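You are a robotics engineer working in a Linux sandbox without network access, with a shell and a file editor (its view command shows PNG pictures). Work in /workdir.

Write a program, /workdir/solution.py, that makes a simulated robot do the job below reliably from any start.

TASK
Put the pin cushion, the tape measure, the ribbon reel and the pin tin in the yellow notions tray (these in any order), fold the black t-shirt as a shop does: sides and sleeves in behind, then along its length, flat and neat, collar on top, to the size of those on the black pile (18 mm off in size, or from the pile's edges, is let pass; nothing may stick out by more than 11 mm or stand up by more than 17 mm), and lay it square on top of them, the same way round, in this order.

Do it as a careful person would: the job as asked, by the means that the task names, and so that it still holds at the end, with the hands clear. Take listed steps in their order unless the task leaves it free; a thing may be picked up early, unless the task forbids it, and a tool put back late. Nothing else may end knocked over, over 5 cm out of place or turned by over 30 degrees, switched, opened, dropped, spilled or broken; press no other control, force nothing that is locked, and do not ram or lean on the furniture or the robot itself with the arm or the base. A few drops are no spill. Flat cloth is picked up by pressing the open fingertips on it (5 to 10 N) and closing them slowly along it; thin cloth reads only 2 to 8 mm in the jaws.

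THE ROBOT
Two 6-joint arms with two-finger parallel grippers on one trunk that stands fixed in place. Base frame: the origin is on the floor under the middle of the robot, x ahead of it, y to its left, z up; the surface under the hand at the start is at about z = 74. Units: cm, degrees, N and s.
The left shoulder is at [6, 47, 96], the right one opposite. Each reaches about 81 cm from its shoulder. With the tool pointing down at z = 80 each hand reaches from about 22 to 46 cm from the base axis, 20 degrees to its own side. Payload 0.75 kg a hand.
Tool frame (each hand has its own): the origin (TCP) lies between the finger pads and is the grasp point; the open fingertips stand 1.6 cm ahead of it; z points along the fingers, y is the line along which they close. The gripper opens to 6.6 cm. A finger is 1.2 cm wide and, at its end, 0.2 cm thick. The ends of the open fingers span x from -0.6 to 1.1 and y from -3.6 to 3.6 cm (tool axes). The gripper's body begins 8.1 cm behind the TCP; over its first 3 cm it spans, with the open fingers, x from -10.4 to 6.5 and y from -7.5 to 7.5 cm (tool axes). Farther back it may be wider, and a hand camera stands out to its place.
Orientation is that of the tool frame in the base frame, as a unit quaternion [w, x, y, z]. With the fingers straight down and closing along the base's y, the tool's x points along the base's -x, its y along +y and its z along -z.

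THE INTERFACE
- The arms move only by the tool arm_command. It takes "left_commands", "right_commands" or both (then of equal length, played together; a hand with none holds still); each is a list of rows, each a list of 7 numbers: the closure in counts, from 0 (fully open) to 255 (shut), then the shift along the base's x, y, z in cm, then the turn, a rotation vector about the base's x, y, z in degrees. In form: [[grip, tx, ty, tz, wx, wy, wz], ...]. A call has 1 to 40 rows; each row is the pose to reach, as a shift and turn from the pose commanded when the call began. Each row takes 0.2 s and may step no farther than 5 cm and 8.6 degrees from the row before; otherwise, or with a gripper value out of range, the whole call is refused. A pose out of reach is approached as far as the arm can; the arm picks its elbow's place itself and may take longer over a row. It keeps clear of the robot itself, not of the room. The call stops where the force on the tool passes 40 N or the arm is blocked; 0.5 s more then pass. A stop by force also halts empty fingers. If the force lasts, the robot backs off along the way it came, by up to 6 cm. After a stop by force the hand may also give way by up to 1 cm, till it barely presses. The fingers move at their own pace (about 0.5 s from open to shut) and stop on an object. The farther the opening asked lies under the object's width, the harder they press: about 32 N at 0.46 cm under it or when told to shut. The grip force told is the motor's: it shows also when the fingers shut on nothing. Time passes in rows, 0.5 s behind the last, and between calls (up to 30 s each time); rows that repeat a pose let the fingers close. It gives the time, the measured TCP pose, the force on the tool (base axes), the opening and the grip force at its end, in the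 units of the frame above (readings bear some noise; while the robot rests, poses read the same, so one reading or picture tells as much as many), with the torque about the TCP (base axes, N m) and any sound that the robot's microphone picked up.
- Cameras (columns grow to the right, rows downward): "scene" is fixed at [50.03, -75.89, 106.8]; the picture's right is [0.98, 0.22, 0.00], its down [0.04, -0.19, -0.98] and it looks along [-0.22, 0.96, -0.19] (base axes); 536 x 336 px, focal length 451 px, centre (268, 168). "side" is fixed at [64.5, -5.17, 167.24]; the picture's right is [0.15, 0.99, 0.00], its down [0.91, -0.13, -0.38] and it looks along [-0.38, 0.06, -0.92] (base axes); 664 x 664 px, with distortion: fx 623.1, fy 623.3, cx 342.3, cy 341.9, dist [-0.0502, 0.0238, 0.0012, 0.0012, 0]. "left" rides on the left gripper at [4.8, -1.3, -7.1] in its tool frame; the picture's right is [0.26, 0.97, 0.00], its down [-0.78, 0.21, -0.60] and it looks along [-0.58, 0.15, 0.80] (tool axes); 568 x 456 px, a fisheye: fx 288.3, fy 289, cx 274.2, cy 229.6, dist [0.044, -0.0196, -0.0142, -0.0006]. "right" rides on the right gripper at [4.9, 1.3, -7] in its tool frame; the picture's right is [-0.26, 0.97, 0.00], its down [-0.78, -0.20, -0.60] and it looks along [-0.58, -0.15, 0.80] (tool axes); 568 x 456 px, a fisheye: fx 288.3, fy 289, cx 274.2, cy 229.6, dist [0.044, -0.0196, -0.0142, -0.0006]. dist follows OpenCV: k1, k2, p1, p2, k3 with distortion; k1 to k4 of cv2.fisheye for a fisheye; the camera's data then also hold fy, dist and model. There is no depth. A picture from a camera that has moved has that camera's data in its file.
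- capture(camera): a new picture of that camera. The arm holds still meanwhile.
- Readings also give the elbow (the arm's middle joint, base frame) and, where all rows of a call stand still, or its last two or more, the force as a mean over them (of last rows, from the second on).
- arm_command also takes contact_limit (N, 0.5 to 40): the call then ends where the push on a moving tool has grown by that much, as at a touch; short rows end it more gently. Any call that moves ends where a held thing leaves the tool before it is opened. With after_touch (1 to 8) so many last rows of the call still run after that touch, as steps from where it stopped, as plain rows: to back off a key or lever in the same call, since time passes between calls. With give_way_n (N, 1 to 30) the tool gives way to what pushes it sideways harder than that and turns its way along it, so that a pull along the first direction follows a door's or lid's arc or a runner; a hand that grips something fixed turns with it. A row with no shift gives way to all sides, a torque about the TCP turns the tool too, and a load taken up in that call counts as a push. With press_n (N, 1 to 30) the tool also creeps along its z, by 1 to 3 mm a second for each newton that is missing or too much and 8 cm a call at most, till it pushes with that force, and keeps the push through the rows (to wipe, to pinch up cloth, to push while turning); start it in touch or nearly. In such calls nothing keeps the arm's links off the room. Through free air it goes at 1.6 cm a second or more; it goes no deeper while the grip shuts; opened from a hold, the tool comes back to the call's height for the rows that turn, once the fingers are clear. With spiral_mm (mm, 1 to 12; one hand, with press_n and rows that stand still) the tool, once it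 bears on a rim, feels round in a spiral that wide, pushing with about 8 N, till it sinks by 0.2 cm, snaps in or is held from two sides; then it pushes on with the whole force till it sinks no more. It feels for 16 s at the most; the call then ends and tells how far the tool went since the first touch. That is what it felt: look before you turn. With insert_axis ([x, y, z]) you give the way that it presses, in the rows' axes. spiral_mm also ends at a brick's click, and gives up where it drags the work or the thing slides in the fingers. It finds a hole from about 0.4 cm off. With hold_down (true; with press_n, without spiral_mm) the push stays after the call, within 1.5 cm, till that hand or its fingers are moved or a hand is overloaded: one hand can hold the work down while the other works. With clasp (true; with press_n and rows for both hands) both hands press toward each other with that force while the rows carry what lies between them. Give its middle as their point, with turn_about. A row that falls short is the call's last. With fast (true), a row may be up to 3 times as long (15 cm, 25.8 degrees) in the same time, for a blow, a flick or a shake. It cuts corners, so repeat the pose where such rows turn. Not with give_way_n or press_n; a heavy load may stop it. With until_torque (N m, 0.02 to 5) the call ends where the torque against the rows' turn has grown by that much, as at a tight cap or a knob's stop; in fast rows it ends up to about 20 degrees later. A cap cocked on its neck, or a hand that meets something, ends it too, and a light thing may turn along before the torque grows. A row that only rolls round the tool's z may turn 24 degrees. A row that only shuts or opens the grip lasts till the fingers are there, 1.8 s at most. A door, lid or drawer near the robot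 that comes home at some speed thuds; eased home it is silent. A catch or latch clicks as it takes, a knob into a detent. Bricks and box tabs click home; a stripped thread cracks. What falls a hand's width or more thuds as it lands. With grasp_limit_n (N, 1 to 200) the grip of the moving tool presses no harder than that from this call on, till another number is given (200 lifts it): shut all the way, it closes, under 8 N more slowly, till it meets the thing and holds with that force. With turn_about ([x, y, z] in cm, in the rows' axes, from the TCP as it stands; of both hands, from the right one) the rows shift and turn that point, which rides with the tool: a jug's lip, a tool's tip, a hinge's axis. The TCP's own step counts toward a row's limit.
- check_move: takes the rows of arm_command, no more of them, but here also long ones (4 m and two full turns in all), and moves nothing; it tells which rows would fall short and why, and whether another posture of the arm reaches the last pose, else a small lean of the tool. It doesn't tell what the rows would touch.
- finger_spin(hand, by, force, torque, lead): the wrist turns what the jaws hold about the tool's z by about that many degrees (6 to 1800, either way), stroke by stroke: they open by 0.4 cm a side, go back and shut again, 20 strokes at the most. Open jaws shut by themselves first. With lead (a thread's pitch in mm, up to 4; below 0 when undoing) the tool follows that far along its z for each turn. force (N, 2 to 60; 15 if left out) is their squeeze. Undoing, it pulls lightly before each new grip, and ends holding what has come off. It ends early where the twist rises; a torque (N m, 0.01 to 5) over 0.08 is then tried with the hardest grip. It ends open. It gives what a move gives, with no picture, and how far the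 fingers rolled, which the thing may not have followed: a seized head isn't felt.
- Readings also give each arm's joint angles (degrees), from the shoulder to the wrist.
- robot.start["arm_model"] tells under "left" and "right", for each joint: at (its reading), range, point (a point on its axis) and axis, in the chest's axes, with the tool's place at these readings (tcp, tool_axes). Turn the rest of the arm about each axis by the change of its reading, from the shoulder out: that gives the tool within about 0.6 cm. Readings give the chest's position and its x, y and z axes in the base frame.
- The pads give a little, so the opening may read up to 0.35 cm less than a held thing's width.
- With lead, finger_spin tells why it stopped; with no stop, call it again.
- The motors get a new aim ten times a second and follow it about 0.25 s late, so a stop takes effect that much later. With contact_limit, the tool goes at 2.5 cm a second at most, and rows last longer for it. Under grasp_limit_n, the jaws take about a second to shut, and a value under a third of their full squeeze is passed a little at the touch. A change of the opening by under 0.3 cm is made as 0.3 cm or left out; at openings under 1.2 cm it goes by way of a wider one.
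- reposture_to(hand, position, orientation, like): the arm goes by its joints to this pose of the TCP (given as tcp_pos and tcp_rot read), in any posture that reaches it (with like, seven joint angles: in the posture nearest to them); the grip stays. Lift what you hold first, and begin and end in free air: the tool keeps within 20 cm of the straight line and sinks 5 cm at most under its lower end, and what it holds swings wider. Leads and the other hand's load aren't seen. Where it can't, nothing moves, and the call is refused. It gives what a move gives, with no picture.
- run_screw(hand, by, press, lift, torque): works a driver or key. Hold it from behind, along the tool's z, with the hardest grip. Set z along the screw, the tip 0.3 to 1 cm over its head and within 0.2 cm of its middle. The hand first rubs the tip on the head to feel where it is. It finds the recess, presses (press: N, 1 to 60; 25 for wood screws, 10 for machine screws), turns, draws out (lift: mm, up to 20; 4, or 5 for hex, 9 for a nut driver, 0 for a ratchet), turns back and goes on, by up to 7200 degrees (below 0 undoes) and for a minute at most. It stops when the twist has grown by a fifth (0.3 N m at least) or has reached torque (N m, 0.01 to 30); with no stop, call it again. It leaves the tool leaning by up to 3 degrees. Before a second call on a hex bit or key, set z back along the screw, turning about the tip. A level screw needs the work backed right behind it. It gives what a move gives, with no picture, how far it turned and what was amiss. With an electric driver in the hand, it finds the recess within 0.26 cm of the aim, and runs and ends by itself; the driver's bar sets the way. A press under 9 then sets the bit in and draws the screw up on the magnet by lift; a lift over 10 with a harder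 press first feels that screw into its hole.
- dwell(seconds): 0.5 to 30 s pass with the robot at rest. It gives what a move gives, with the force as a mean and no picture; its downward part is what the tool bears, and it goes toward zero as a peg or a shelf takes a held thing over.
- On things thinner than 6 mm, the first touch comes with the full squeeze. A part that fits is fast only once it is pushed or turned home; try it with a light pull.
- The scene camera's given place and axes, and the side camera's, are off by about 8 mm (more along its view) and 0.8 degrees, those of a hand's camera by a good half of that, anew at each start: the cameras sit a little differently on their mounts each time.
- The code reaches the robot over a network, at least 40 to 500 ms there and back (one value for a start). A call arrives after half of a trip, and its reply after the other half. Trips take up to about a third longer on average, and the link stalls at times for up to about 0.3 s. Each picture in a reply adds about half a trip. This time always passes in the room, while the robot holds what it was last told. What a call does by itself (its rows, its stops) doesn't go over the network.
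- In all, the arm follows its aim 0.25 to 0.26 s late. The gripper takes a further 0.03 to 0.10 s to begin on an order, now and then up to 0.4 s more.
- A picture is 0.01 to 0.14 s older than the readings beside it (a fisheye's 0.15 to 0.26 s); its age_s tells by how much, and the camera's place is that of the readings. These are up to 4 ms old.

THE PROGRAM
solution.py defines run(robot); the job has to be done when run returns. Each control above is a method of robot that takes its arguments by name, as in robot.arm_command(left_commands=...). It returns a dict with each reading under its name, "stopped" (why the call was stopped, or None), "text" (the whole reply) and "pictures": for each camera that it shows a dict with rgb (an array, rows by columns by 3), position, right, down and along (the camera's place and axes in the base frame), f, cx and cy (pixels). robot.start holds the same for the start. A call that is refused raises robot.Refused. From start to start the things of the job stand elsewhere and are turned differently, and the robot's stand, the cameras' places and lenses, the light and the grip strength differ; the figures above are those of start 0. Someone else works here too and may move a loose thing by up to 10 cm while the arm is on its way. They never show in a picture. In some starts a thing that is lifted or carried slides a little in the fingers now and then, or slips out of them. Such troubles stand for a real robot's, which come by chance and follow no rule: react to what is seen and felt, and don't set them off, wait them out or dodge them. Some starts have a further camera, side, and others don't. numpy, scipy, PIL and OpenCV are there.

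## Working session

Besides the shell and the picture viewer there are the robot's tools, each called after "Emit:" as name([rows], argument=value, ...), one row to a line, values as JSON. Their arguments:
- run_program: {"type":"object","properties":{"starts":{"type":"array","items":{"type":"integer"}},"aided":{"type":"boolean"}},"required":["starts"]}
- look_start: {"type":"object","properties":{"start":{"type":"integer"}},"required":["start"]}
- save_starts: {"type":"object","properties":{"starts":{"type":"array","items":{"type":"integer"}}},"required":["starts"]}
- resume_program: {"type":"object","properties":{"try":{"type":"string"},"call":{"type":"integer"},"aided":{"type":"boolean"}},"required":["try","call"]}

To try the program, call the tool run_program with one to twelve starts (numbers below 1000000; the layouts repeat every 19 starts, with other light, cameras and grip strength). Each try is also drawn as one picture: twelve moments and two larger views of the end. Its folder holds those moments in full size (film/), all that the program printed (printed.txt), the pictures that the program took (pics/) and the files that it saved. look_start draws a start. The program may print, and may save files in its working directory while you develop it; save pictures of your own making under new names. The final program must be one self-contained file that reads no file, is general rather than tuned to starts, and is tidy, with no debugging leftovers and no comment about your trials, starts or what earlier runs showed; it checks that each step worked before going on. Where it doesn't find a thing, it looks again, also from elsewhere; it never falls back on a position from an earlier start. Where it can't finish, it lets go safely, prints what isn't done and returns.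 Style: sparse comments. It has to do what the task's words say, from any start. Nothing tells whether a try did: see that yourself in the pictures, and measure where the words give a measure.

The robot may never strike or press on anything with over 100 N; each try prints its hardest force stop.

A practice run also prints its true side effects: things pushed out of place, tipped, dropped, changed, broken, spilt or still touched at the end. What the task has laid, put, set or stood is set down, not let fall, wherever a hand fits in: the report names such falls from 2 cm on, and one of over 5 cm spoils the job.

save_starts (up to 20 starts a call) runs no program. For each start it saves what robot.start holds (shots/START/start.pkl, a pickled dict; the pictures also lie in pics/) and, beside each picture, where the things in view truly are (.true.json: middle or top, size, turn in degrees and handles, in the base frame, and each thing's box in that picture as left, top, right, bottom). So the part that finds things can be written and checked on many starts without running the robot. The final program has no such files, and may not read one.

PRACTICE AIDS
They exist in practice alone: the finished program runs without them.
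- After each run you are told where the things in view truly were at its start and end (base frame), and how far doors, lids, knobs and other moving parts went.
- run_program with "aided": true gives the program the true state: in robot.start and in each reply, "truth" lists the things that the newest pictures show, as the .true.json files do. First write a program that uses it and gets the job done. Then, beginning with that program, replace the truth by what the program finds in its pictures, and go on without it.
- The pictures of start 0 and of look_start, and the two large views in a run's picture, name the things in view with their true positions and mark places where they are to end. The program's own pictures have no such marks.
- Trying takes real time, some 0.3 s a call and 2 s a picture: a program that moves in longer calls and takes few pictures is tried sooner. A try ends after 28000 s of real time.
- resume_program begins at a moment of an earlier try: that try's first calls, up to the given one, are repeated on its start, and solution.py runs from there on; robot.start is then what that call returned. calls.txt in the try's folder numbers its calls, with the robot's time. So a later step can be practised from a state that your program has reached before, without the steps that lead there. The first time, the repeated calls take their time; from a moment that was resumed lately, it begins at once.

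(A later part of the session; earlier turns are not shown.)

View /workdir/tmp/a.png

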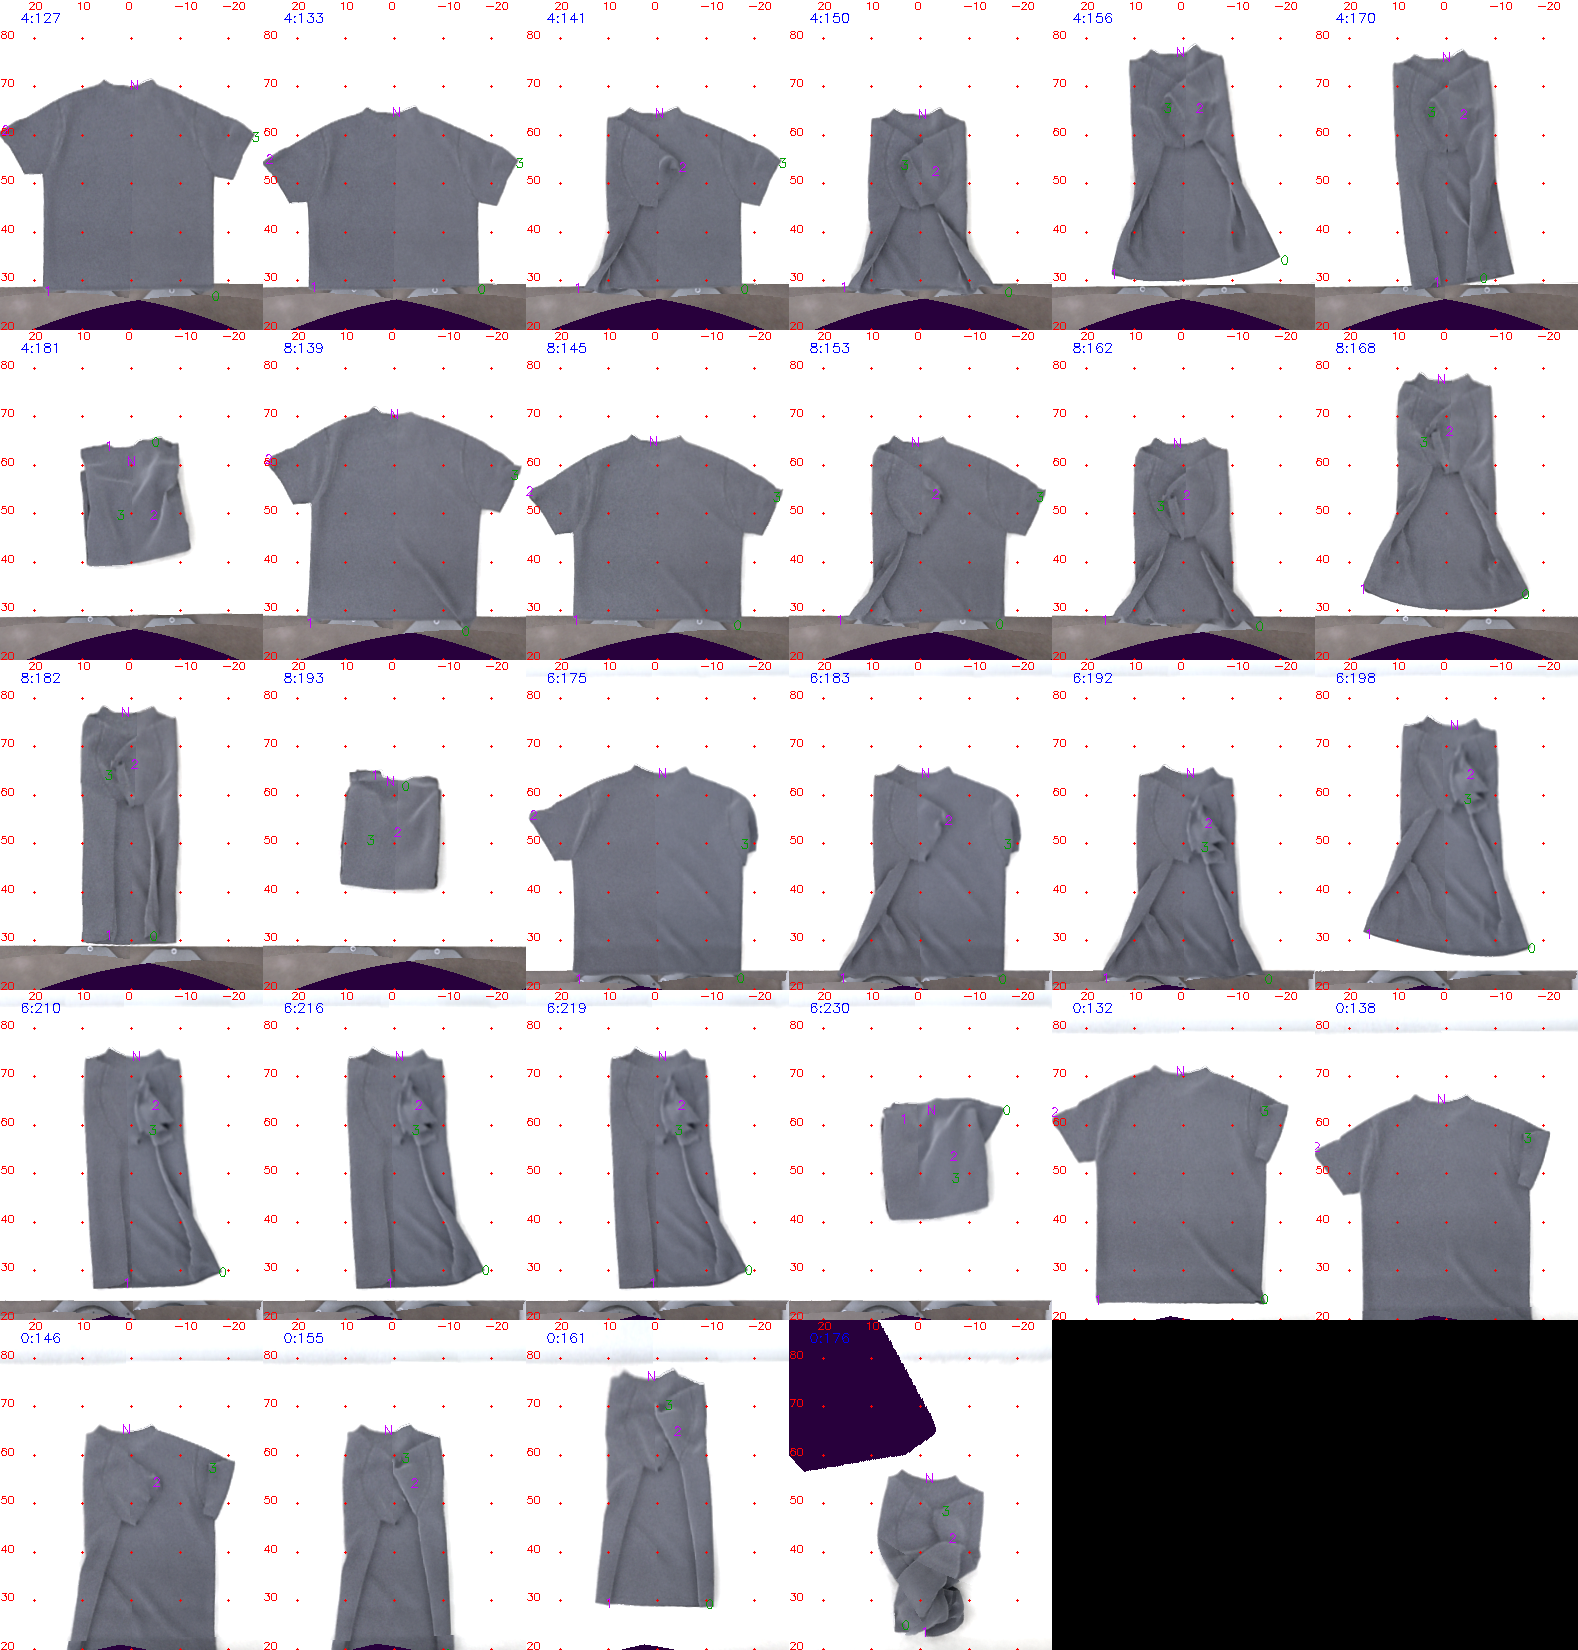

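```bash
cd /workdir; ls; ls dev; wc -l dev/*.py
```

```text
__pycache__
dev
pics
runs
shots
solution.py
start0
tmp
_resume.py
a_motion.py
b_vision.py
base0.py
build.sh
c_notions.py
cal.py
cal2.py
cal3.py
cal4.py
cal5.py
cam.py
d_a_pile.py
d_cloth.py
d_spread.py
dbg.py
e_fold.py
exp1.py
exp10.py
exp11.py
exp12.py
exp13.py
exp14.py
exp15.py
exp16.py
exp17.py
exp18.py
exp19.py
exp2.py
exp20.py
exp21.py
exp22.py
exp23.py
exp24.py
exp3.py
exp4.py
exp5.py
exp6.py
exp7.py
exp8.py
exp9.py
lib10.py
old
old_motion.py
resume.py
tex.py
     2 dev/_resume.py
   262 dev/a_motion.py
   217 dev/b_vision.py
    58 dev/base0.py
   245 dev/c_notions.py
    65 dev/cal.py
    27 dev/cal2.py
    59 dev/cal3.py
    38 dev/cal4.py
    45 dev/cal5.py
    39 dev/cam.py
   169 dev/d_a_pile.py
   146 dev/d_cloth.py
   161 dev/d_spread.py
   107 dev/dbg.py
   168 dev/e_fold.py
    49 dev/exp1.py
    82 dev/exp10.py
    26 dev/exp11.py
    45 dev/exp12.py
    34 dev/exp13.py
    40 dev/exp14.py
    30 dev/exp15.py
    21 dev/exp16.py
    20 dev/exp17.py
     9 dev/exp18.py
    29 dev/exp19.py
    23 dev/exp2.py
    22 dev/exp20.py
    42 dev/exp21.py
    19 dev/exp22.py
    16 dev/exp23.py
    23 dev/exp24.py
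    19 dev/exp3.py
    25 dev/exp4.py
    19 dev/exp5.py
    28 dev/exp6.py
    60 dev/exp7.py
    21 dev/exp8.py
    38 dev/exp9.py
    51 dev/lib10.py
   178 dev/old_motion.py
    12 dev/resume.py
    28 dev/tex.py
  2817 total
```

```bash
cd /workdir/dev; cat a_motion.py b_vision.py
```

```text
"""Clears the notions into their tray, folds the black t-shirt and lays it on the pile.

Poses are those of the fingertips, in the base frame, in cm and degrees.
"""
from itertools import combinations, product

import cv2
import numpy as np
from scipy import ndimage
from scipy.optimize import least_squares
from scipy.spatial.transform import Rotation as Rot

HANDS = ("left", "right")
SIDE = {"left": 1.0, "right": -1.0}
SHOULDER = {h: np.array([6.0, 47.0 * SIDE[h], 96.0]) for h in HANDS}
UPPER_ARM, FOREARM, HAND, TIP, JAWS = 30.58, 30.0, 20.0, 1.6, 6.6
SOFTNESS = np.array([0, 0.025, 0.009, 0.1, 0.04, 0])
FRICTION = np.array([0.05, 0.8, 0.35, 0.2, 0.2, 0.1])
OPEN, SHUT = 0.0, 255.0
STILL = (None, None, None)
TABLE = 74.0
UP = np.array([0.0, 0.0, 1.0])
DOWN = Rot.from_matrix(np.diag([-1.0, 1.0, -1.0]))


class Trouble(Exception):
    """A step that could not be done."""


# ---------------------------------------------------------------- geometry

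def norm(v):
    return float(np.linalg.norm(v))


def unit(v):
    return np.asarray(v, float) / (norm(v) + 1e-12)


def heading(v):
    return float(np.degrees(np.arctan2(v[1], v[0])))


def along(angle):
    return np.stack([np.cos(np.radians(angle)), np.sin(np.radians(angle))], -1)


def turned(points, angle):
    c, s = along(angle)
    return np.asarray(points, float) @ np.array([[c, s], [-s, c]])


def wrap(angle, period=360.0):
    return (angle + period / 2) % period - period / 2


def at(xy, z):
    return np.array([xy[0], xy[1], z], float)


def other(hand):
    return HANDS[1 - HANDS.index(hand)]


def radial(hand, p):
    return heading(np.asarray(p)[:2] - SHOULDER[hand][:2])


def distance(hand, p):
    return norm(np.asarray(p)[:2] - SHOULDER[hand][:2])


def swing(toward, tilt):
    c, s = along(toward)
    return Rot.from_rotvec(np.radians(tilt) * np.array([s, -c, 0.0]))


def tool(yaw=0.0, tilt=0.0, toward=None):
    """Fingers down and closing across the heading yaw, then swung by tilt toward a heading."""
    return swing(yaw if toward is None else toward, tilt) * Rot.from_euler("z", yaw, degrees=True) * DOWN


def counts(width):
    return float(np.clip(SHUT * (1 - width / JAWS), OPEN, SHUT))


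# ---------------------------------------------------------------- arms

class Posture:
    """The arm's joints for a fingertip pose; spare is the reach left over."""

    def __init__(self, hand, tip, rot):
        x, y, z = rot.as_matrix().T
        shoulder, wrist = SHOULDER[hand], tip - (HAND + TIP) * z
        w = wrist - shoulder
        r, d = np.hypot(w[0], w[1]), norm(w)
        lowest = np.radians(81.0)
        if np.arctan2(r, w[2]) > lowest:
            spare = FOREARM - np.hypot(max(r - UPPER_ARM * np.sin(lowest), 0.0), w[2] - UPPER_ARM * np.cos(lowest))
        else:
            spare = UPPER_ARM + FOREARM - d
        self.spare = min(spare, d - 14.0)
        cos = min((UPPER_ARM ** 2 + d * d - FOREARM ** 2) / (2 * UPPER_ARM * d), 1.0)
        upper = np.arctan2(r, w[2]) - np.arccos(cos)
        out, side = np.array([w[0], w[1], 0.0]) / r, np.array([-w[1], w[0], 0.0]) / r
        elbow = shoulder + UPPER_ARM * (np.sin(upper) * out + np.cos(upper) * UP)
        fore = unit(wrist - elbow)
        under = fore[2] * out - (fore @ out) * UP
        twist = np.arctan2(z @ side, z @ under)
        hinge = np.cos(twist) * side - np.sin(twist) * under
        roll = np.arctan2(hinge @ x, hinge @ y)
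        bend = np.arccos(fore[2]) - upper
        self.angles = np.degrees([np.arctan2(w[1], w[0]), upper, bend, twist, np.arccos(np.clip(fore @ z, -1, 1)), roll])
        self.axes = np.array([UP, side, side, fore, hinge, z])
        self.pivots = np.array([shoulder, shoulder, elbow, wrist, wrist, wrist])
        self.tip, self.rot = tip, rot

    def lack(self, margin=1.2):
        """How far the pose lies outside what the arm does with ease."""
        twist, pitch, roll = self.angles[3:]
        beyond = max(18 - pitch, pitch - 119, 0) + max(abs(twist) - 100, 0) + max(abs(roll) - 165, 0)
        return max(margin - self.spare, 0) + 0.3 * beyond

    def response(self, point):
        """Turn and shift of a point of the hand for one degree of each joint."""
        return np.radians(self.axes.T), np.radians(np.cross(self.axes, point - self.pivots).T)

    def changed(self, by):
        """The fingertip pose after small changes of the joints."""
        turn, shift = self.response(self.tip)
        return self.tip + shift @ by, Rot.from_rotvec(turn @ by) * self.rot

    def sag(self):
        """How far the soft joints give under the hand's weight."""
        lever = self.tip - self.rot.apply([0, 0, 14.0]) - self.pivots
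        return SOFTNESS * (np.cross(lever, -UP) * self.axes).sum(1)


def leaning(hand, tip, rot, margin=1.2):
    """The orientation rot, swung toward or away from the shoulder no more than the reach demands."""
    toward = radial(hand, tip)
    best, least = rot, np.inf
    for tilt in sorted(np.arange(-60.0, 100.0, 1.5), key=abs):
        swung = swing(toward, tilt) * rot
        lack = Posture(hand, tip, swung).lack(margin)
        if lack == 0:
            return swung
        if lack < least:
            best, least = swung, lack
    return best


def between(start, goal, step, turn):
    """Evenly spaced rows from start (left out) to goal, within the given shift and turn."""
    n, turns = 1, {}
    for h, (p, r, _) in goal.items():
        turns[h] = (r * start[h][1].inv()).as_rotvec()
        shift = norm(p - start[h][0]) + TIP * norm(turns[h])
        n = max(n, int(np.ceil(shift / step)), int(np.ceil(np.degrees(norm(turns[h])) / turn)))
    return [{h: (p + s * (goal[h][0] - p), Rot.from_rotvec(s * turns[h]) * r, g + s * (goal[h][2] - g))
             for h, (p, r, g) in start.items()} for s in np.arange(1, n) / n] + [goal]


class Arms:
    """Moves the fingertips through waypoints, allowing for the joints' offsets, sag and friction."""

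    def __init__(self, robot):
        self.robot = robot
        self.reply = robot.start
        self.offsets = {h: np.zeros(6) for h in HANDS}
        self.grip = {h: OPEN for h in HANDS}
        self.aim, self.sent, self.lead, self.unsure = {}, {}, {}, set()
        for h in HANDS:
            self.take_over(h)

    def take_over(self, hand):
        """Goes on from where the hand has got to."""
        posture = Posture(hand, *self.reading(hand))
        self.aim[hand], self.sent[hand] = posture.changed(self.offsets[hand]), posture.changed(-posture.sag())
        self.lead[hand] = np.zeros(6)
        self.unsure.add(hand)

    def pin_down(self, hand):
        """After a move through free air, what the hand misses by tells the pose that was really commanded."""
        tip, rot = Posture(hand, *self.reading(hand)).changed(self.offsets[hand])
        (aim, aim_rot), (sent, sent_rot) = self.aim[hand], self.sent[hand]
        self.sent[hand] = sent + tip - aim, rot * aim_rot.inv() * sent_rot
        self.unsure.remove(hand)

    def reading(self, hand):
        w, x, y, z = self.reply[hand + "_tcp_rot"]
        rot = Rot.from_quat([x, y, z, w])
        return np.array(self.reply[hand + "_tcp_pos"], float) + rot.apply([0, 0, TIP]), rot

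    def tip(self, hand):
        return Posture(hand, *self.reading(hand)).changed(self.offsets[hand])[0]

    def width(self, hand):
        return float(self.reply[hand + "_gripper_width"])

    def force(self, hand):
        return np.array(self.reply[hand + "_force"], float)

    def move(self, paths, step=4.2, turn=7.5, rest=0, **options):
        """paths: per hand, waypoints (tip, rot, grip), where None keeps the value before. True if all were reached."""
        pace = 3 if options.get("fast") else 1
        rows = [{h: (*self.aim[h], self.grip[h]) for h in paths}]
        for i in range(max(map(len, paths.values()))):
            goal = {}
            for h, path in paths.items():
                point = path[i] if i < len(path) else STILL
                p, r, g = (old if new is None else new for new, old in zip(point, rows[-1][h]))
                p = np.asarray(p, float)
                goal[h] = (p, r if point[0] is None and point[1] is None else leaning(h, p, r), g)
            for row in between(rows[-1], goal, step, turn):
                if row is not goal:
                    row = {h: (p, leaning(h, p, r, 0.6), g) for h, (p, r, g) in row.items()}
                rows += between(rows[-1], row, 4.6 * pace, 8.0 * pace)
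        sent = [{h: (*self.sent[h], self.grip[h]) for h in paths}]
        angles = {h: Posture(h, *self.aim[h]).angles for h in paths}
        for row in rows[1:] + rest * rows[-1:]:
            command = {}
            for h, (p, r, g) in row.items():
                posture = Posture(h, p, r)
                self.lead[h] = np.clip(self.lead[h] + wrap(posture.angles - angles[h]) / 0.3, -1, 1)
                angles[h], self.aim[h] = posture.angles, (p, r)
                command[h] = (*posture.changed(FRICTION * self.lead[h] - posture.sag() - self.offsets[h]), g)
            sent += between(sent[-1], command, 4.95 * pace, 8.55 * pace)
        done = all(self.play(sent[first:first + 40], options) for first in range(1, len(sent), 40))
        for h in paths:
            if not done:
                self.take_over(h)
            elif h in self.unsure and self.aim[h][0][2] > TABLE + 9 and norm(self.aim[h][0] - rows[0][h][0]) > 4:
                self.pin_down(h)
        return done

    def play(self, rows, options):
        commands = {}
        for h in rows[0]:
            p0, r0 = self.sent[h]
            tcp0 = p0 - r0.apply([0, 0, TIP])
            commands[h + "_commands"] = [
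                np.r_[g, p - r.apply([0, 0, TIP]) - tcp0, (r * r0.inv()).as_rotvec(degrees=True)].tolist()
                for p, r, g in (row[h] for row in rows)]
        self.reply = self.robot.arm_command(**commands, **options)
        done = not self.reply["stopped"] and "out of reach" not in self.reply["text"]
        for h, (p, r, self.grip[h]) in rows[-1].items():
            tip, rot = self.reading(h)
            self.sent[h] = p, r
            done &= norm(tip - p) < 4.5 and (rot * r.inv()).magnitude() < np.radians(11)
        return done

    def go(self, hand, tip=None, rot=None, grip=None, **options):
        return self.move({hand: [(tip, rot, grip)]}, **options)

    def reach(self, hand, tip, rot=None, grip=None, within=0.35):
        """Goes to a place and makes up for what is left of the way."""
        done = self.go(hand, tip, rot, grip, step=3.0)
        miss = tip - self.tip(hand)
        if done and norm(miss) > within:
            done = self.go(hand, tip + np.clip(miss, -1, 1))
        return done


# ---------------------------------------------------------------- cameras

class Chart:
    """A grid over a part of the table, indexed [x, y]."""

    def __init__(self, x0, x1, y0, y1, cell):
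        self.origin, self.cell = np.array([x0, y0], float), cell
        self.xy = np.stack(np.meshgrid(np.arange(x0, x1, cell), np.arange(y0, y1, cell), indexing="ij"), -1)
        self.x, self.y = self.xy[..., 0], self.xy[..., 1]

    @classmethod
    def around(cls, p, half, cell):
        return cls(p[0] - half, p[0] + half, p[1] - half, p[1] + half, cell)

    def disc(self, radius):
        n = int(round(radius / self.cell))
        return (np.hypot(*np.mgrid[-n:n + 1, -n:n + 1]) <= n + 0.3).astype(np.uint8)

    def grown(self, mask, by):
        change = cv2.dilate if by > 0 else cv2.erode
        return change(mask.astype(np.uint8), self.disc(abs(by))) > 0

    def area(self, mask):
        return float(mask.sum()) * self.cell ** 2

    def blobs(self, mask, least):
        """The connected parts of a mask with their holes filled, largest first."""
        labels, count = ndimage.label(mask)
        sizes = np.bincount(labels.ravel(), minlength=count + 1)[1:] * self.cell ** 2
        return [ndimage.binary_fill_holes(labels == i + 1) for i in np.argsort(-sizes) if sizes[i] >= least]

    def box(self, mask):
        """Middle, heading of the longer side, length and width of the smallest rectangle round a mask."""
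        middle, (a, b), angle = cv2.minAreaRect(self.xy[mask].astype(np.float32))
        return np.array(middle), wrap(angle + 90 * (b > a), 180), max(a, b) + self.cell, min(a, b) + self.cell

    def sample(self, image, points):
        index = (np.asarray(points, float) - self.origin) / self.cell
        return ndimage.map_coordinates(image.astype(float), np.moveaxis(index, -1, 0), order=1, mode="nearest")


class Picture:
    """A picture from a hand's fisheye camera."""

    def __init__(self, data, hand, tip, rot):
        self.hand, self.rgb = hand, np.ascontiguousarray(data["rgb"])
        self.focal, self.centre = np.array([data["f"], data["fy"]]), np.array([data["cx"], data["cy"]]) - 0.5
        self.lens = np.r_[np.asarray(data["dist"])[::-1], 1.0]
        self.read_place = np.array(data["position"], float)
        self.read_axes = np.array([data["right"], data["down"], data["along"]], float)
        turn, shift = Posture(hand, tip, rot).response(self.read_place)
        mount = rot.as_matrix()
        self.turn, self.shift = np.hstack([turn, np.radians(mount), 0 * mount]), np.hstack([shift, 0 * mount, mount])

    def correct(self, errors):
        """errors: six joint offsets, then the turn and the shift of the camera on its mount."""
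        self.place = self.read_place + self.shift @ errors
        self.axes = Rot.from_rotvec(self.turn @ errors).apply(self.read_axes)

    def prepare(self, errors, clear):
        self.correct(errors)
        self.clear, self.white = clear, np.ones(3, np.float32)
        colour, seen = self.top(Chart(32, 80, -80, 45, 1.5), TABLE)
        colour = colour[seen & (colour.min(-1) > 0.55 * colour.max(-1))]
        if len(colour):
            bright = colour.sum(1)
            self.white = np.median(colour[bright >= 0.7 * np.percentile(bright, 90)], axis=0)
        return self

    def pixels(self, points):
        p = (points - self.place) @ self.axes.T
        r = np.hypot(p[..., 0], p[..., 1]) + 1e-9
        angle = np.arctan2(r, p[..., 2])
        scale = np.where(angle < 1.25, angle * np.polyval(self.lens, angle ** 2), 9.0) / r
        return p[..., :2] * scale[..., None] * self.focal + self.centre

    def rays(self, pixels):
        p = (pixels - self.centre) / self.focal
        angle = r = np.hypot(p[:, 0], p[:, 1]) + 1e-9
        for _ in range(12):
            angle = r / np.polyval(self.lens, angle ** 2)
        return np.c_[p * (np.sin(angle) / r)[:, None], np.cos(angle)]

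    def top(self, chart, z):
        """The view from above of the plane at height z: colours relative to the table's, and what is in sight."""
        uv = self.pixels(np.dstack([chart.xy, np.full(chart.x.shape, z)])).astype(np.float32)
        colour = cv2.remap(self.rgb, uv, None, cv2.INTER_LINEAR).astype(np.float32) / self.white
        return colour, cv2.remap(self.clear, uv, None, cv2.INTER_NEAREST) > 0


def matched_rays(pictures, clear):
    """Pairs of pictures and the rays, in camera axes, of features that both show."""
    sift, features = cv2.SIFT_create(600, contrastThreshold=0.02), []
    for p in pictures:
        points, codes = sift.detectAndCompute(cv2.cvtColor(p.rgb, cv2.COLOR_RGB2GRAY), clear[p.hand])
        if len(points) > 5:
            codes = np.sqrt(codes / codes.sum(1, keepdims=True))
            features.append((pictures.index(p), p.rays(np.array([k.pt for k in points])), codes))
    pairs, rays = [], []
    for (i, rays_i, codes_i), (j, rays_j, codes_j) in combinations(features, 2):
        if norm(pictures[i].read_place - pictures[j].read_place) > 4:
            gap = np.sqrt(np.maximum(2 - 2 * codes_i @ codes_j.T, 0))
            best = gap.argmin(1)
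            first, second = np.partition(gap, 1, axis=1)[:, :2].T
            for k in np.flatnonzero((first < 0.75 * second) & (gap.argmin(0)[best] == np.arange(len(best)))):
                pairs.append((i, j))
                rays.append((rays_i[k], rays_j[best[k]]))
    return np.array(pairs, int).reshape(-1, 2), np.array(rays).reshape(-1, 2, 3)


def fit_errors(pictures, clear):
    """The errors of joints and camera mounts that make matched rays meet, and how many then do."""
    pairs, rays = matched_rays(pictures, clear)
    spread = np.tile([0.5, 0.4, 0.6, 2, 2, 2, 0.4, 0.4, 0.4, 0.3, 0.3, 0.3], 2)

    def misses(errors):
        for p in pictures:
            p.correct(errors.reshape(2, 12)[HANDS.index(p.hand)])
        places, axes = np.array([p.place for p in pictures]), np.array([p.axes for p in pictures])
        a, b = np.einsum("nki,nkij->knj", rays, axes[pairs])
        base = places[pairs[:, 0]] - places[pairs[:, 1]]
        na, nb = np.cross(base, a), np.cross(base, b)
        return pictures[0].focal[0] * (na * b).sum(1) / np.sqrt((na * na + nb * nb).sum(1))

    def cost(errors, scale):
        miss = misses(errors) / scale
        return np.r_[0.7 * np.sign(miss) * np.sqrt(np.log1p(miss ** 2)), errors / spread]

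    errors = np.zeros(24)
    for scale in (8, 4, 2, 1, 0.6):
        errors = least_squares(cost, errors, args=(scale,), max_nfev=6).x
    return dict(zip(HANDS, errors.reshape(2, 12))), int((np.abs(misses(errors)) < 1).sum())


class Eyes:
    """Takes pictures with the hands' cameras, which it first calibrates together with the arms."""

    TOUR = [((38, 52, 104), 10, -5, 10), ((46, 40, 96), -50, 15, 20), ((40, 30, 108), 20, -15, 20),
            ((45, 22, 100), 60, -10, 60), ((30, 18, 94), -20, 25, -20), ((40, 20, 93), -100, 0, 0),
            ((44, 18, 97), -60, -12, -60), ((33, 14, 112), -15, 0, 0)]

    def __init__(self, arms):
        self.arms = arms

    def shot(self, hand):
        return Picture(self.arms.robot.capture(camera=hand)["pictures"][hand], hand, *self.arms.reading(hand))

    def calibrate(self):
        pictures = []
        for lift in (0, 5):
            for (x, y, z), yaw, tilt, toward in self.TOUR:
                self.arms.move({h: [((x, s * y, z + lift), tool(s * yaw, tilt, s * toward), OPEN)]
                                for h, s in SIDE.items()}, rest=3)
                pictures += [self.shot(h) for h in HANDS]
            self.clear = {h: self.past_fingers([p.rgb for p in pictures if p.hand == h]) for h in HANDS}
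            self.errors, matches = fit_errors(pictures, self.clear)
            if matches > 250:
                break
        self.arms.offsets = {h: self.errors[h][:6] for h in HANDS}
        return [p.prepare(self.errors[p.hand], self.clear[p.hand]) for p in pictures]

    @staticmethod
    def past_fingers(images):
        """The pixels that the open fingers and the lens's rim leave free: those are dark in all pictures."""
        grey = [cv2.GaussianBlur(image.max(2), (0, 0), 1.2) for image in images]
        brightest = np.max([g / np.percentile(g, 90) for g in grey], axis=0)
        blind = cv2.dilate((brightest < 0.55).astype(np.uint8), np.ones((9, 9)))
        blind[[0, 1, -2, -1], :] = blind[:, [0, 1, -2, -1]] = 1
        return 1 - blind

    def picture(self, hand):
        return self.shot(hand).prepare(self.errors[hand], self.clear[hand])

    def look(self, poses):
        """Brings the open hands to poses {hand: (tip, rot)} and takes a picture with each."""
        self.arms.move({h: [(p, r, OPEN)] for h, (p, r) in poses.items()}, rest=2)
        return [self.picture(h) for h in poses]

    def look_at(self, hand, xy, height, yaw):
        """A picture from a camera about that high over the table, with xy between the fingers."""
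        return self.look({hand: (at(xy - 0.1 * height * along(yaw), TABLE + height - 9), tool(yaw))})[0]


def shade(colour):
    return colour.mean(-1)


def pale(colour):
    return (shade(colour) > 0.6) & (colour.min(-1) > 0.75 * colour.max(-1))


def dark(colour):
    return (shade(colour) < 0.56) & (colour.max(-1) - colour.min(-1) < 0.17)


def votes(pictures, chart, z, test):
    """For each cell, the share of the pictures that see it in which it passes the test, and their number."""
    views = [p.top(chart, z) for p in pictures]
    count = np.sum([seen for _, seen in views], axis=0)
    return np.sum([test(colour) & seen for colour, seen in views], axis=0) / np.maximum(count, 1), count


def table_edges(pictures):
    """x of the table's near edge and y of its left end."""
    chart = Chart(14, 80, -45, 56, 0.25)
    share, count = votes(pictures, chart, TABLE, lambda colour: ~dark(colour))
    top, seen = (share > 0.6) & (count > 0), count > 0
    middle = np.abs(chart.y[0]) < 40
    rows = top[:, middle].sum(1) / np.maximum(seen[:, middle].sum(1), 1)
    off = np.flatnonzero((rows < 0.3) & (chart.x[:, 0] < 42))
    near = chart.x[off[-1] + 1, 0] if len(off) else chart.x[0, 0]
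    deep = chart.x[:, 0] > near + 4
    columns = top[deep].sum(0) / np.maximum(seen[deep].sum(0), 1)
    off = np.flatnonzero((columns < 0.4) & (chart.y[0] > 30))
    return near, chart.y[0, off[0] if len(off) else -1]
```

```bash
cd /workdir/dev; cat d_cloth.py
```

```text
# ---------------------------------------------------------------- handling cloth

def level_tool(hand, xy, yaw, z=TABLE, least=0):
    """The orientation nearest to tool(yaw), either way round, that reaches xy with both fingertips level."""
    outward = radial(hand, xy)
    turn = wrap(yaw - outward, 180)
    for share in (1, 0.8, 0.6, 0.4, 0.2, 0):
        for tilt in range(least, 46 if share == 0 else 40, 3):
            rot = tool(outward + share * turn, tilt)
            if Posture(hand, at(xy, z), rot).lack(1.5) == 0:
                return rot
    return tool(outward, 45)


class Slip(Trouble):
    """The cloth got away or does not lie as it should; it can be taken up anew."""


class Frame:
    """A place and a heading on the table; points in it are given as (ahead, left)."""

    def __init__(self, origin, yaw):
        self.origin, self.yaw = np.array(origin[:2], float), yaw

    def place(self, ahead, left):
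        return self.origin + turned([ahead, left], self.yaw)

    def local(self, points):
        return turned(points - self.origin, -self.yaw)


class Cloth:
    """Sees the shirt on the table, pinches it up and lets it go."""

    def __init__(self, arms, eyes, pictures, near, left_end):
        self.arms, self.eyes, self.near = arms, eyes, near
        self.takes, self.regrasped = 0, False
        self.chart = Chart(near + 0.3, near + 58, -55, min(left_end - 1, 48), 0.3)
        chart = Chart(near + 1, near + 58, -88, 25, 0.4)
        share, count = votes(pictures, chart, TABLE + 1, lambda colour: ~pale(colour) & ~yellow(colour))
        solid = ndimage.binary_fill_holes((share > 0.85) & (count > 1))
        blobs = sorted(chart.blobs(chart.grown(chart.grown(solid, -4), 4), 120)[:2], key=lambda b: chart.y[b].mean())
        if len(blobs) < 2:
            raise Trouble("the shirt and the pile could not be told apart")
        middle, yaw, length, width = chart.box(blobs[0])
        self.pile = Pile(arms, eyes, near, (*middle, wrap(yaw, 90)))

    def without_pile(self, picture, chart):
        scale = (picture.place[2] - TABLE) / (picture.place[2] - TABLE - self.pile.height)
        corners = np.vstack([self.pile.corners(), picture.place[:2] + scale * (self.pile.corners() - picture.place[:2])])
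        cells = cv2.convexHull(np.round((corners - chart.origin)[:, ::-1] / chart.cell).astype(np.int32))
        return ~chart.grown(cv2.fillConvexPoly(np.zeros(chart.x.shape, np.uint8), cells, 1), 1.2)

    def silhouette(self, pictures):
        """Sets the shirt's mask on the chart, and the mask of its print; False if it is not in the pictures."""
        chart = self.chart
        black, bright = np.zeros((2, *chart.x.shape), bool)
        for p in pictures:
            colour, seen = p.top(chart, TABLE + 0.3)
            seen &= self.without_pile(p, chart)
            black |= seen & dark(colour)
            bright |= seen & ~dark(colour)
        blobs = chart.blobs(chart.grown(chart.grown(black & ~bright, -0.4), 0.4), 40)
        if blobs:
            self.mask, self.pictures = blobs[0], pictures
            self.print = chart.grown(chart.grown(self.mask & bright, -0.6), 0.6)
        return bool(blobs)

    def survey(self):
        """Looks at the shirt with both hands, from elsewhere if it does not show."""
        for y, yaw in ((14, -15), (34, 5)):
            if self.silhouette(self.eyes.look({h: (np.array([max(self.near + 9, 33), y * s, 112]), tool(yaw * s)) for h, s in SIDE.items()})):
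                return
        raise Trouble("the shirt is not to be seen")

    def extreme(self, direction):
        edge = outline(self.chart, self.mask)
        return edge[np.argmax(edge @ direction)]

    def corner(self, tip, depth=1.6):
        """The place to pinch a tip of the silhouette, and the heading into the cloth there."""
        around = self.mask & (np.linalg.norm(self.chart.xy - tip, axis=-1) < 4)
        inward = unit(self.chart.xy[around].mean(0) - tip)
        return tip + depth * inward, heading(inward)

    def covered(self, frame, ahead, left):
        """The share of an oblong, given by its ranges in a frame, that the silhouette covers."""
        points = np.stack(np.meshgrid(np.arange(*ahead, 0.5), np.arange(*left, 0.5)), -1)
        return float(self.chart.sample(self.mask, frame.origin + turned(points, frame.yaw)).mean())

    def holds(self, hand):
        return self.arms.grip[hand] == SHUT and self.arms.width(hand) > 0.04

    def grasp(self, down, shut):
        """Plays the way down and the closing; True if all these hands then hold cloth."""
        self.arms.move(down)
        if not self.arms.move(shut, rest=1, grasp_limit_n=200):
            self.arms.move({h: [(None, None, SHUT)] for h in shut}, rest=2)
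        return all(map(self.holds, shut))

    def pinch(self, grasps):
        """grasps: {hand: (xy, yaw)}. Presses the open fingertips on the cloth and shuts them."""
        down, shut = {}, {}
        for h, (xy, yaw) in grasps.items():
            rot = level_tool(h, xy, yaw)
            z = TABLE - 0.2 + 0.9 * norm(rot.apply([0, 0, 1.0])[:2])
            down[h] = [(at(xy, z + dz), rot, counts(5.6)) for dz in (8, 2.2, 0.8, 0)]
            shut[h] = [(at(xy, z), None, counts(5.6 * (1 - s))) for s in (0.2, 0.4, 0.6, 0.8, 1)]
        return self.grasp(down, shut)

    def pegs(self, grasps, depth=1.8, margin=0.8):
        """grasps: {hand: (place on an edge, heading into the cloth, rot)}. Pinches the edge from outside."""
        down, shut, opening = {}, {}, depth + margin
        for h, (edge, into, rot) in grasps.items():
            closing = rot.apply([0, 1.0, 0])
            closing *= np.sign(closing[:2] @ along(into))
            onward = at(unit(closing[:2]), 0)
            outer = at(edge, TABLE - 0.2 + 0.9 * abs(rot.apply([1.0, 0, 0])[2])) - margin * onward
            down[h] = [(outer + opening / 2 * closing + dz * UP, rot, counts(opening)) for dz in (7, 2.2, 0.8, 0)]
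            shut[h] = [(outer + 0.75 * s * opening * onward + (1 - s) * opening / 2 * closing, None, counts(opening * (1 - s)))
                       for s in (0.25, 0.5, 0.75, 1)]
        return self.grasp(down, shut)

    def bear(self, paths, hands=HANDS, **options):
        """A move with cloth in these hands."""
        if not self.arms.move(paths, **options) or not all(map(self.holds, hands)):
            raise Slip("the shirt slipped from the fingers")

    def let_go(self, hands, opening=4.0, lift=7.0):
        self.arms.move({h: [(None, None, counts(opening)), (self.arms.aim[h][0] + lift * UP, None, None)] for h in hands})

    def lay_down(self, hands, onward, far=3.5):
        """Opens the fingers and strokes the pinched edge flat in a heading."""
        stroke = at(far * along(onward), 0)
        self.arms.move({h: [(None, None, counts(2.4))] + [(self.arms.aim[h][0] + share * stroke + dz * UP, None, None)
                                                           for share, dz in ((0.7, 0), (1, 2), (1, 7))] for h in hands}, step=2.5)

    def shove(self, start, goal, ahead, half, thickness=0.3):
        """Slides the shirt from one frame to another, under a light press of both hands side by side."""
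        z = TABLE + thickness
        self.arms.move({h: [(at(start.place(ahead, half * s), z + dz), tool(-45 * s, 35), counts(2.0)) for dz in (6, 1.3, 0)]
                        for h, s in SIDE.items()})
        self.arms.move({h: [(at(goal.place(ahead, half * s), z + dz), None, None) for dz in (0, 1.5, 6)]
                        for h, s in SIDE.items()}, step=1.8)
```

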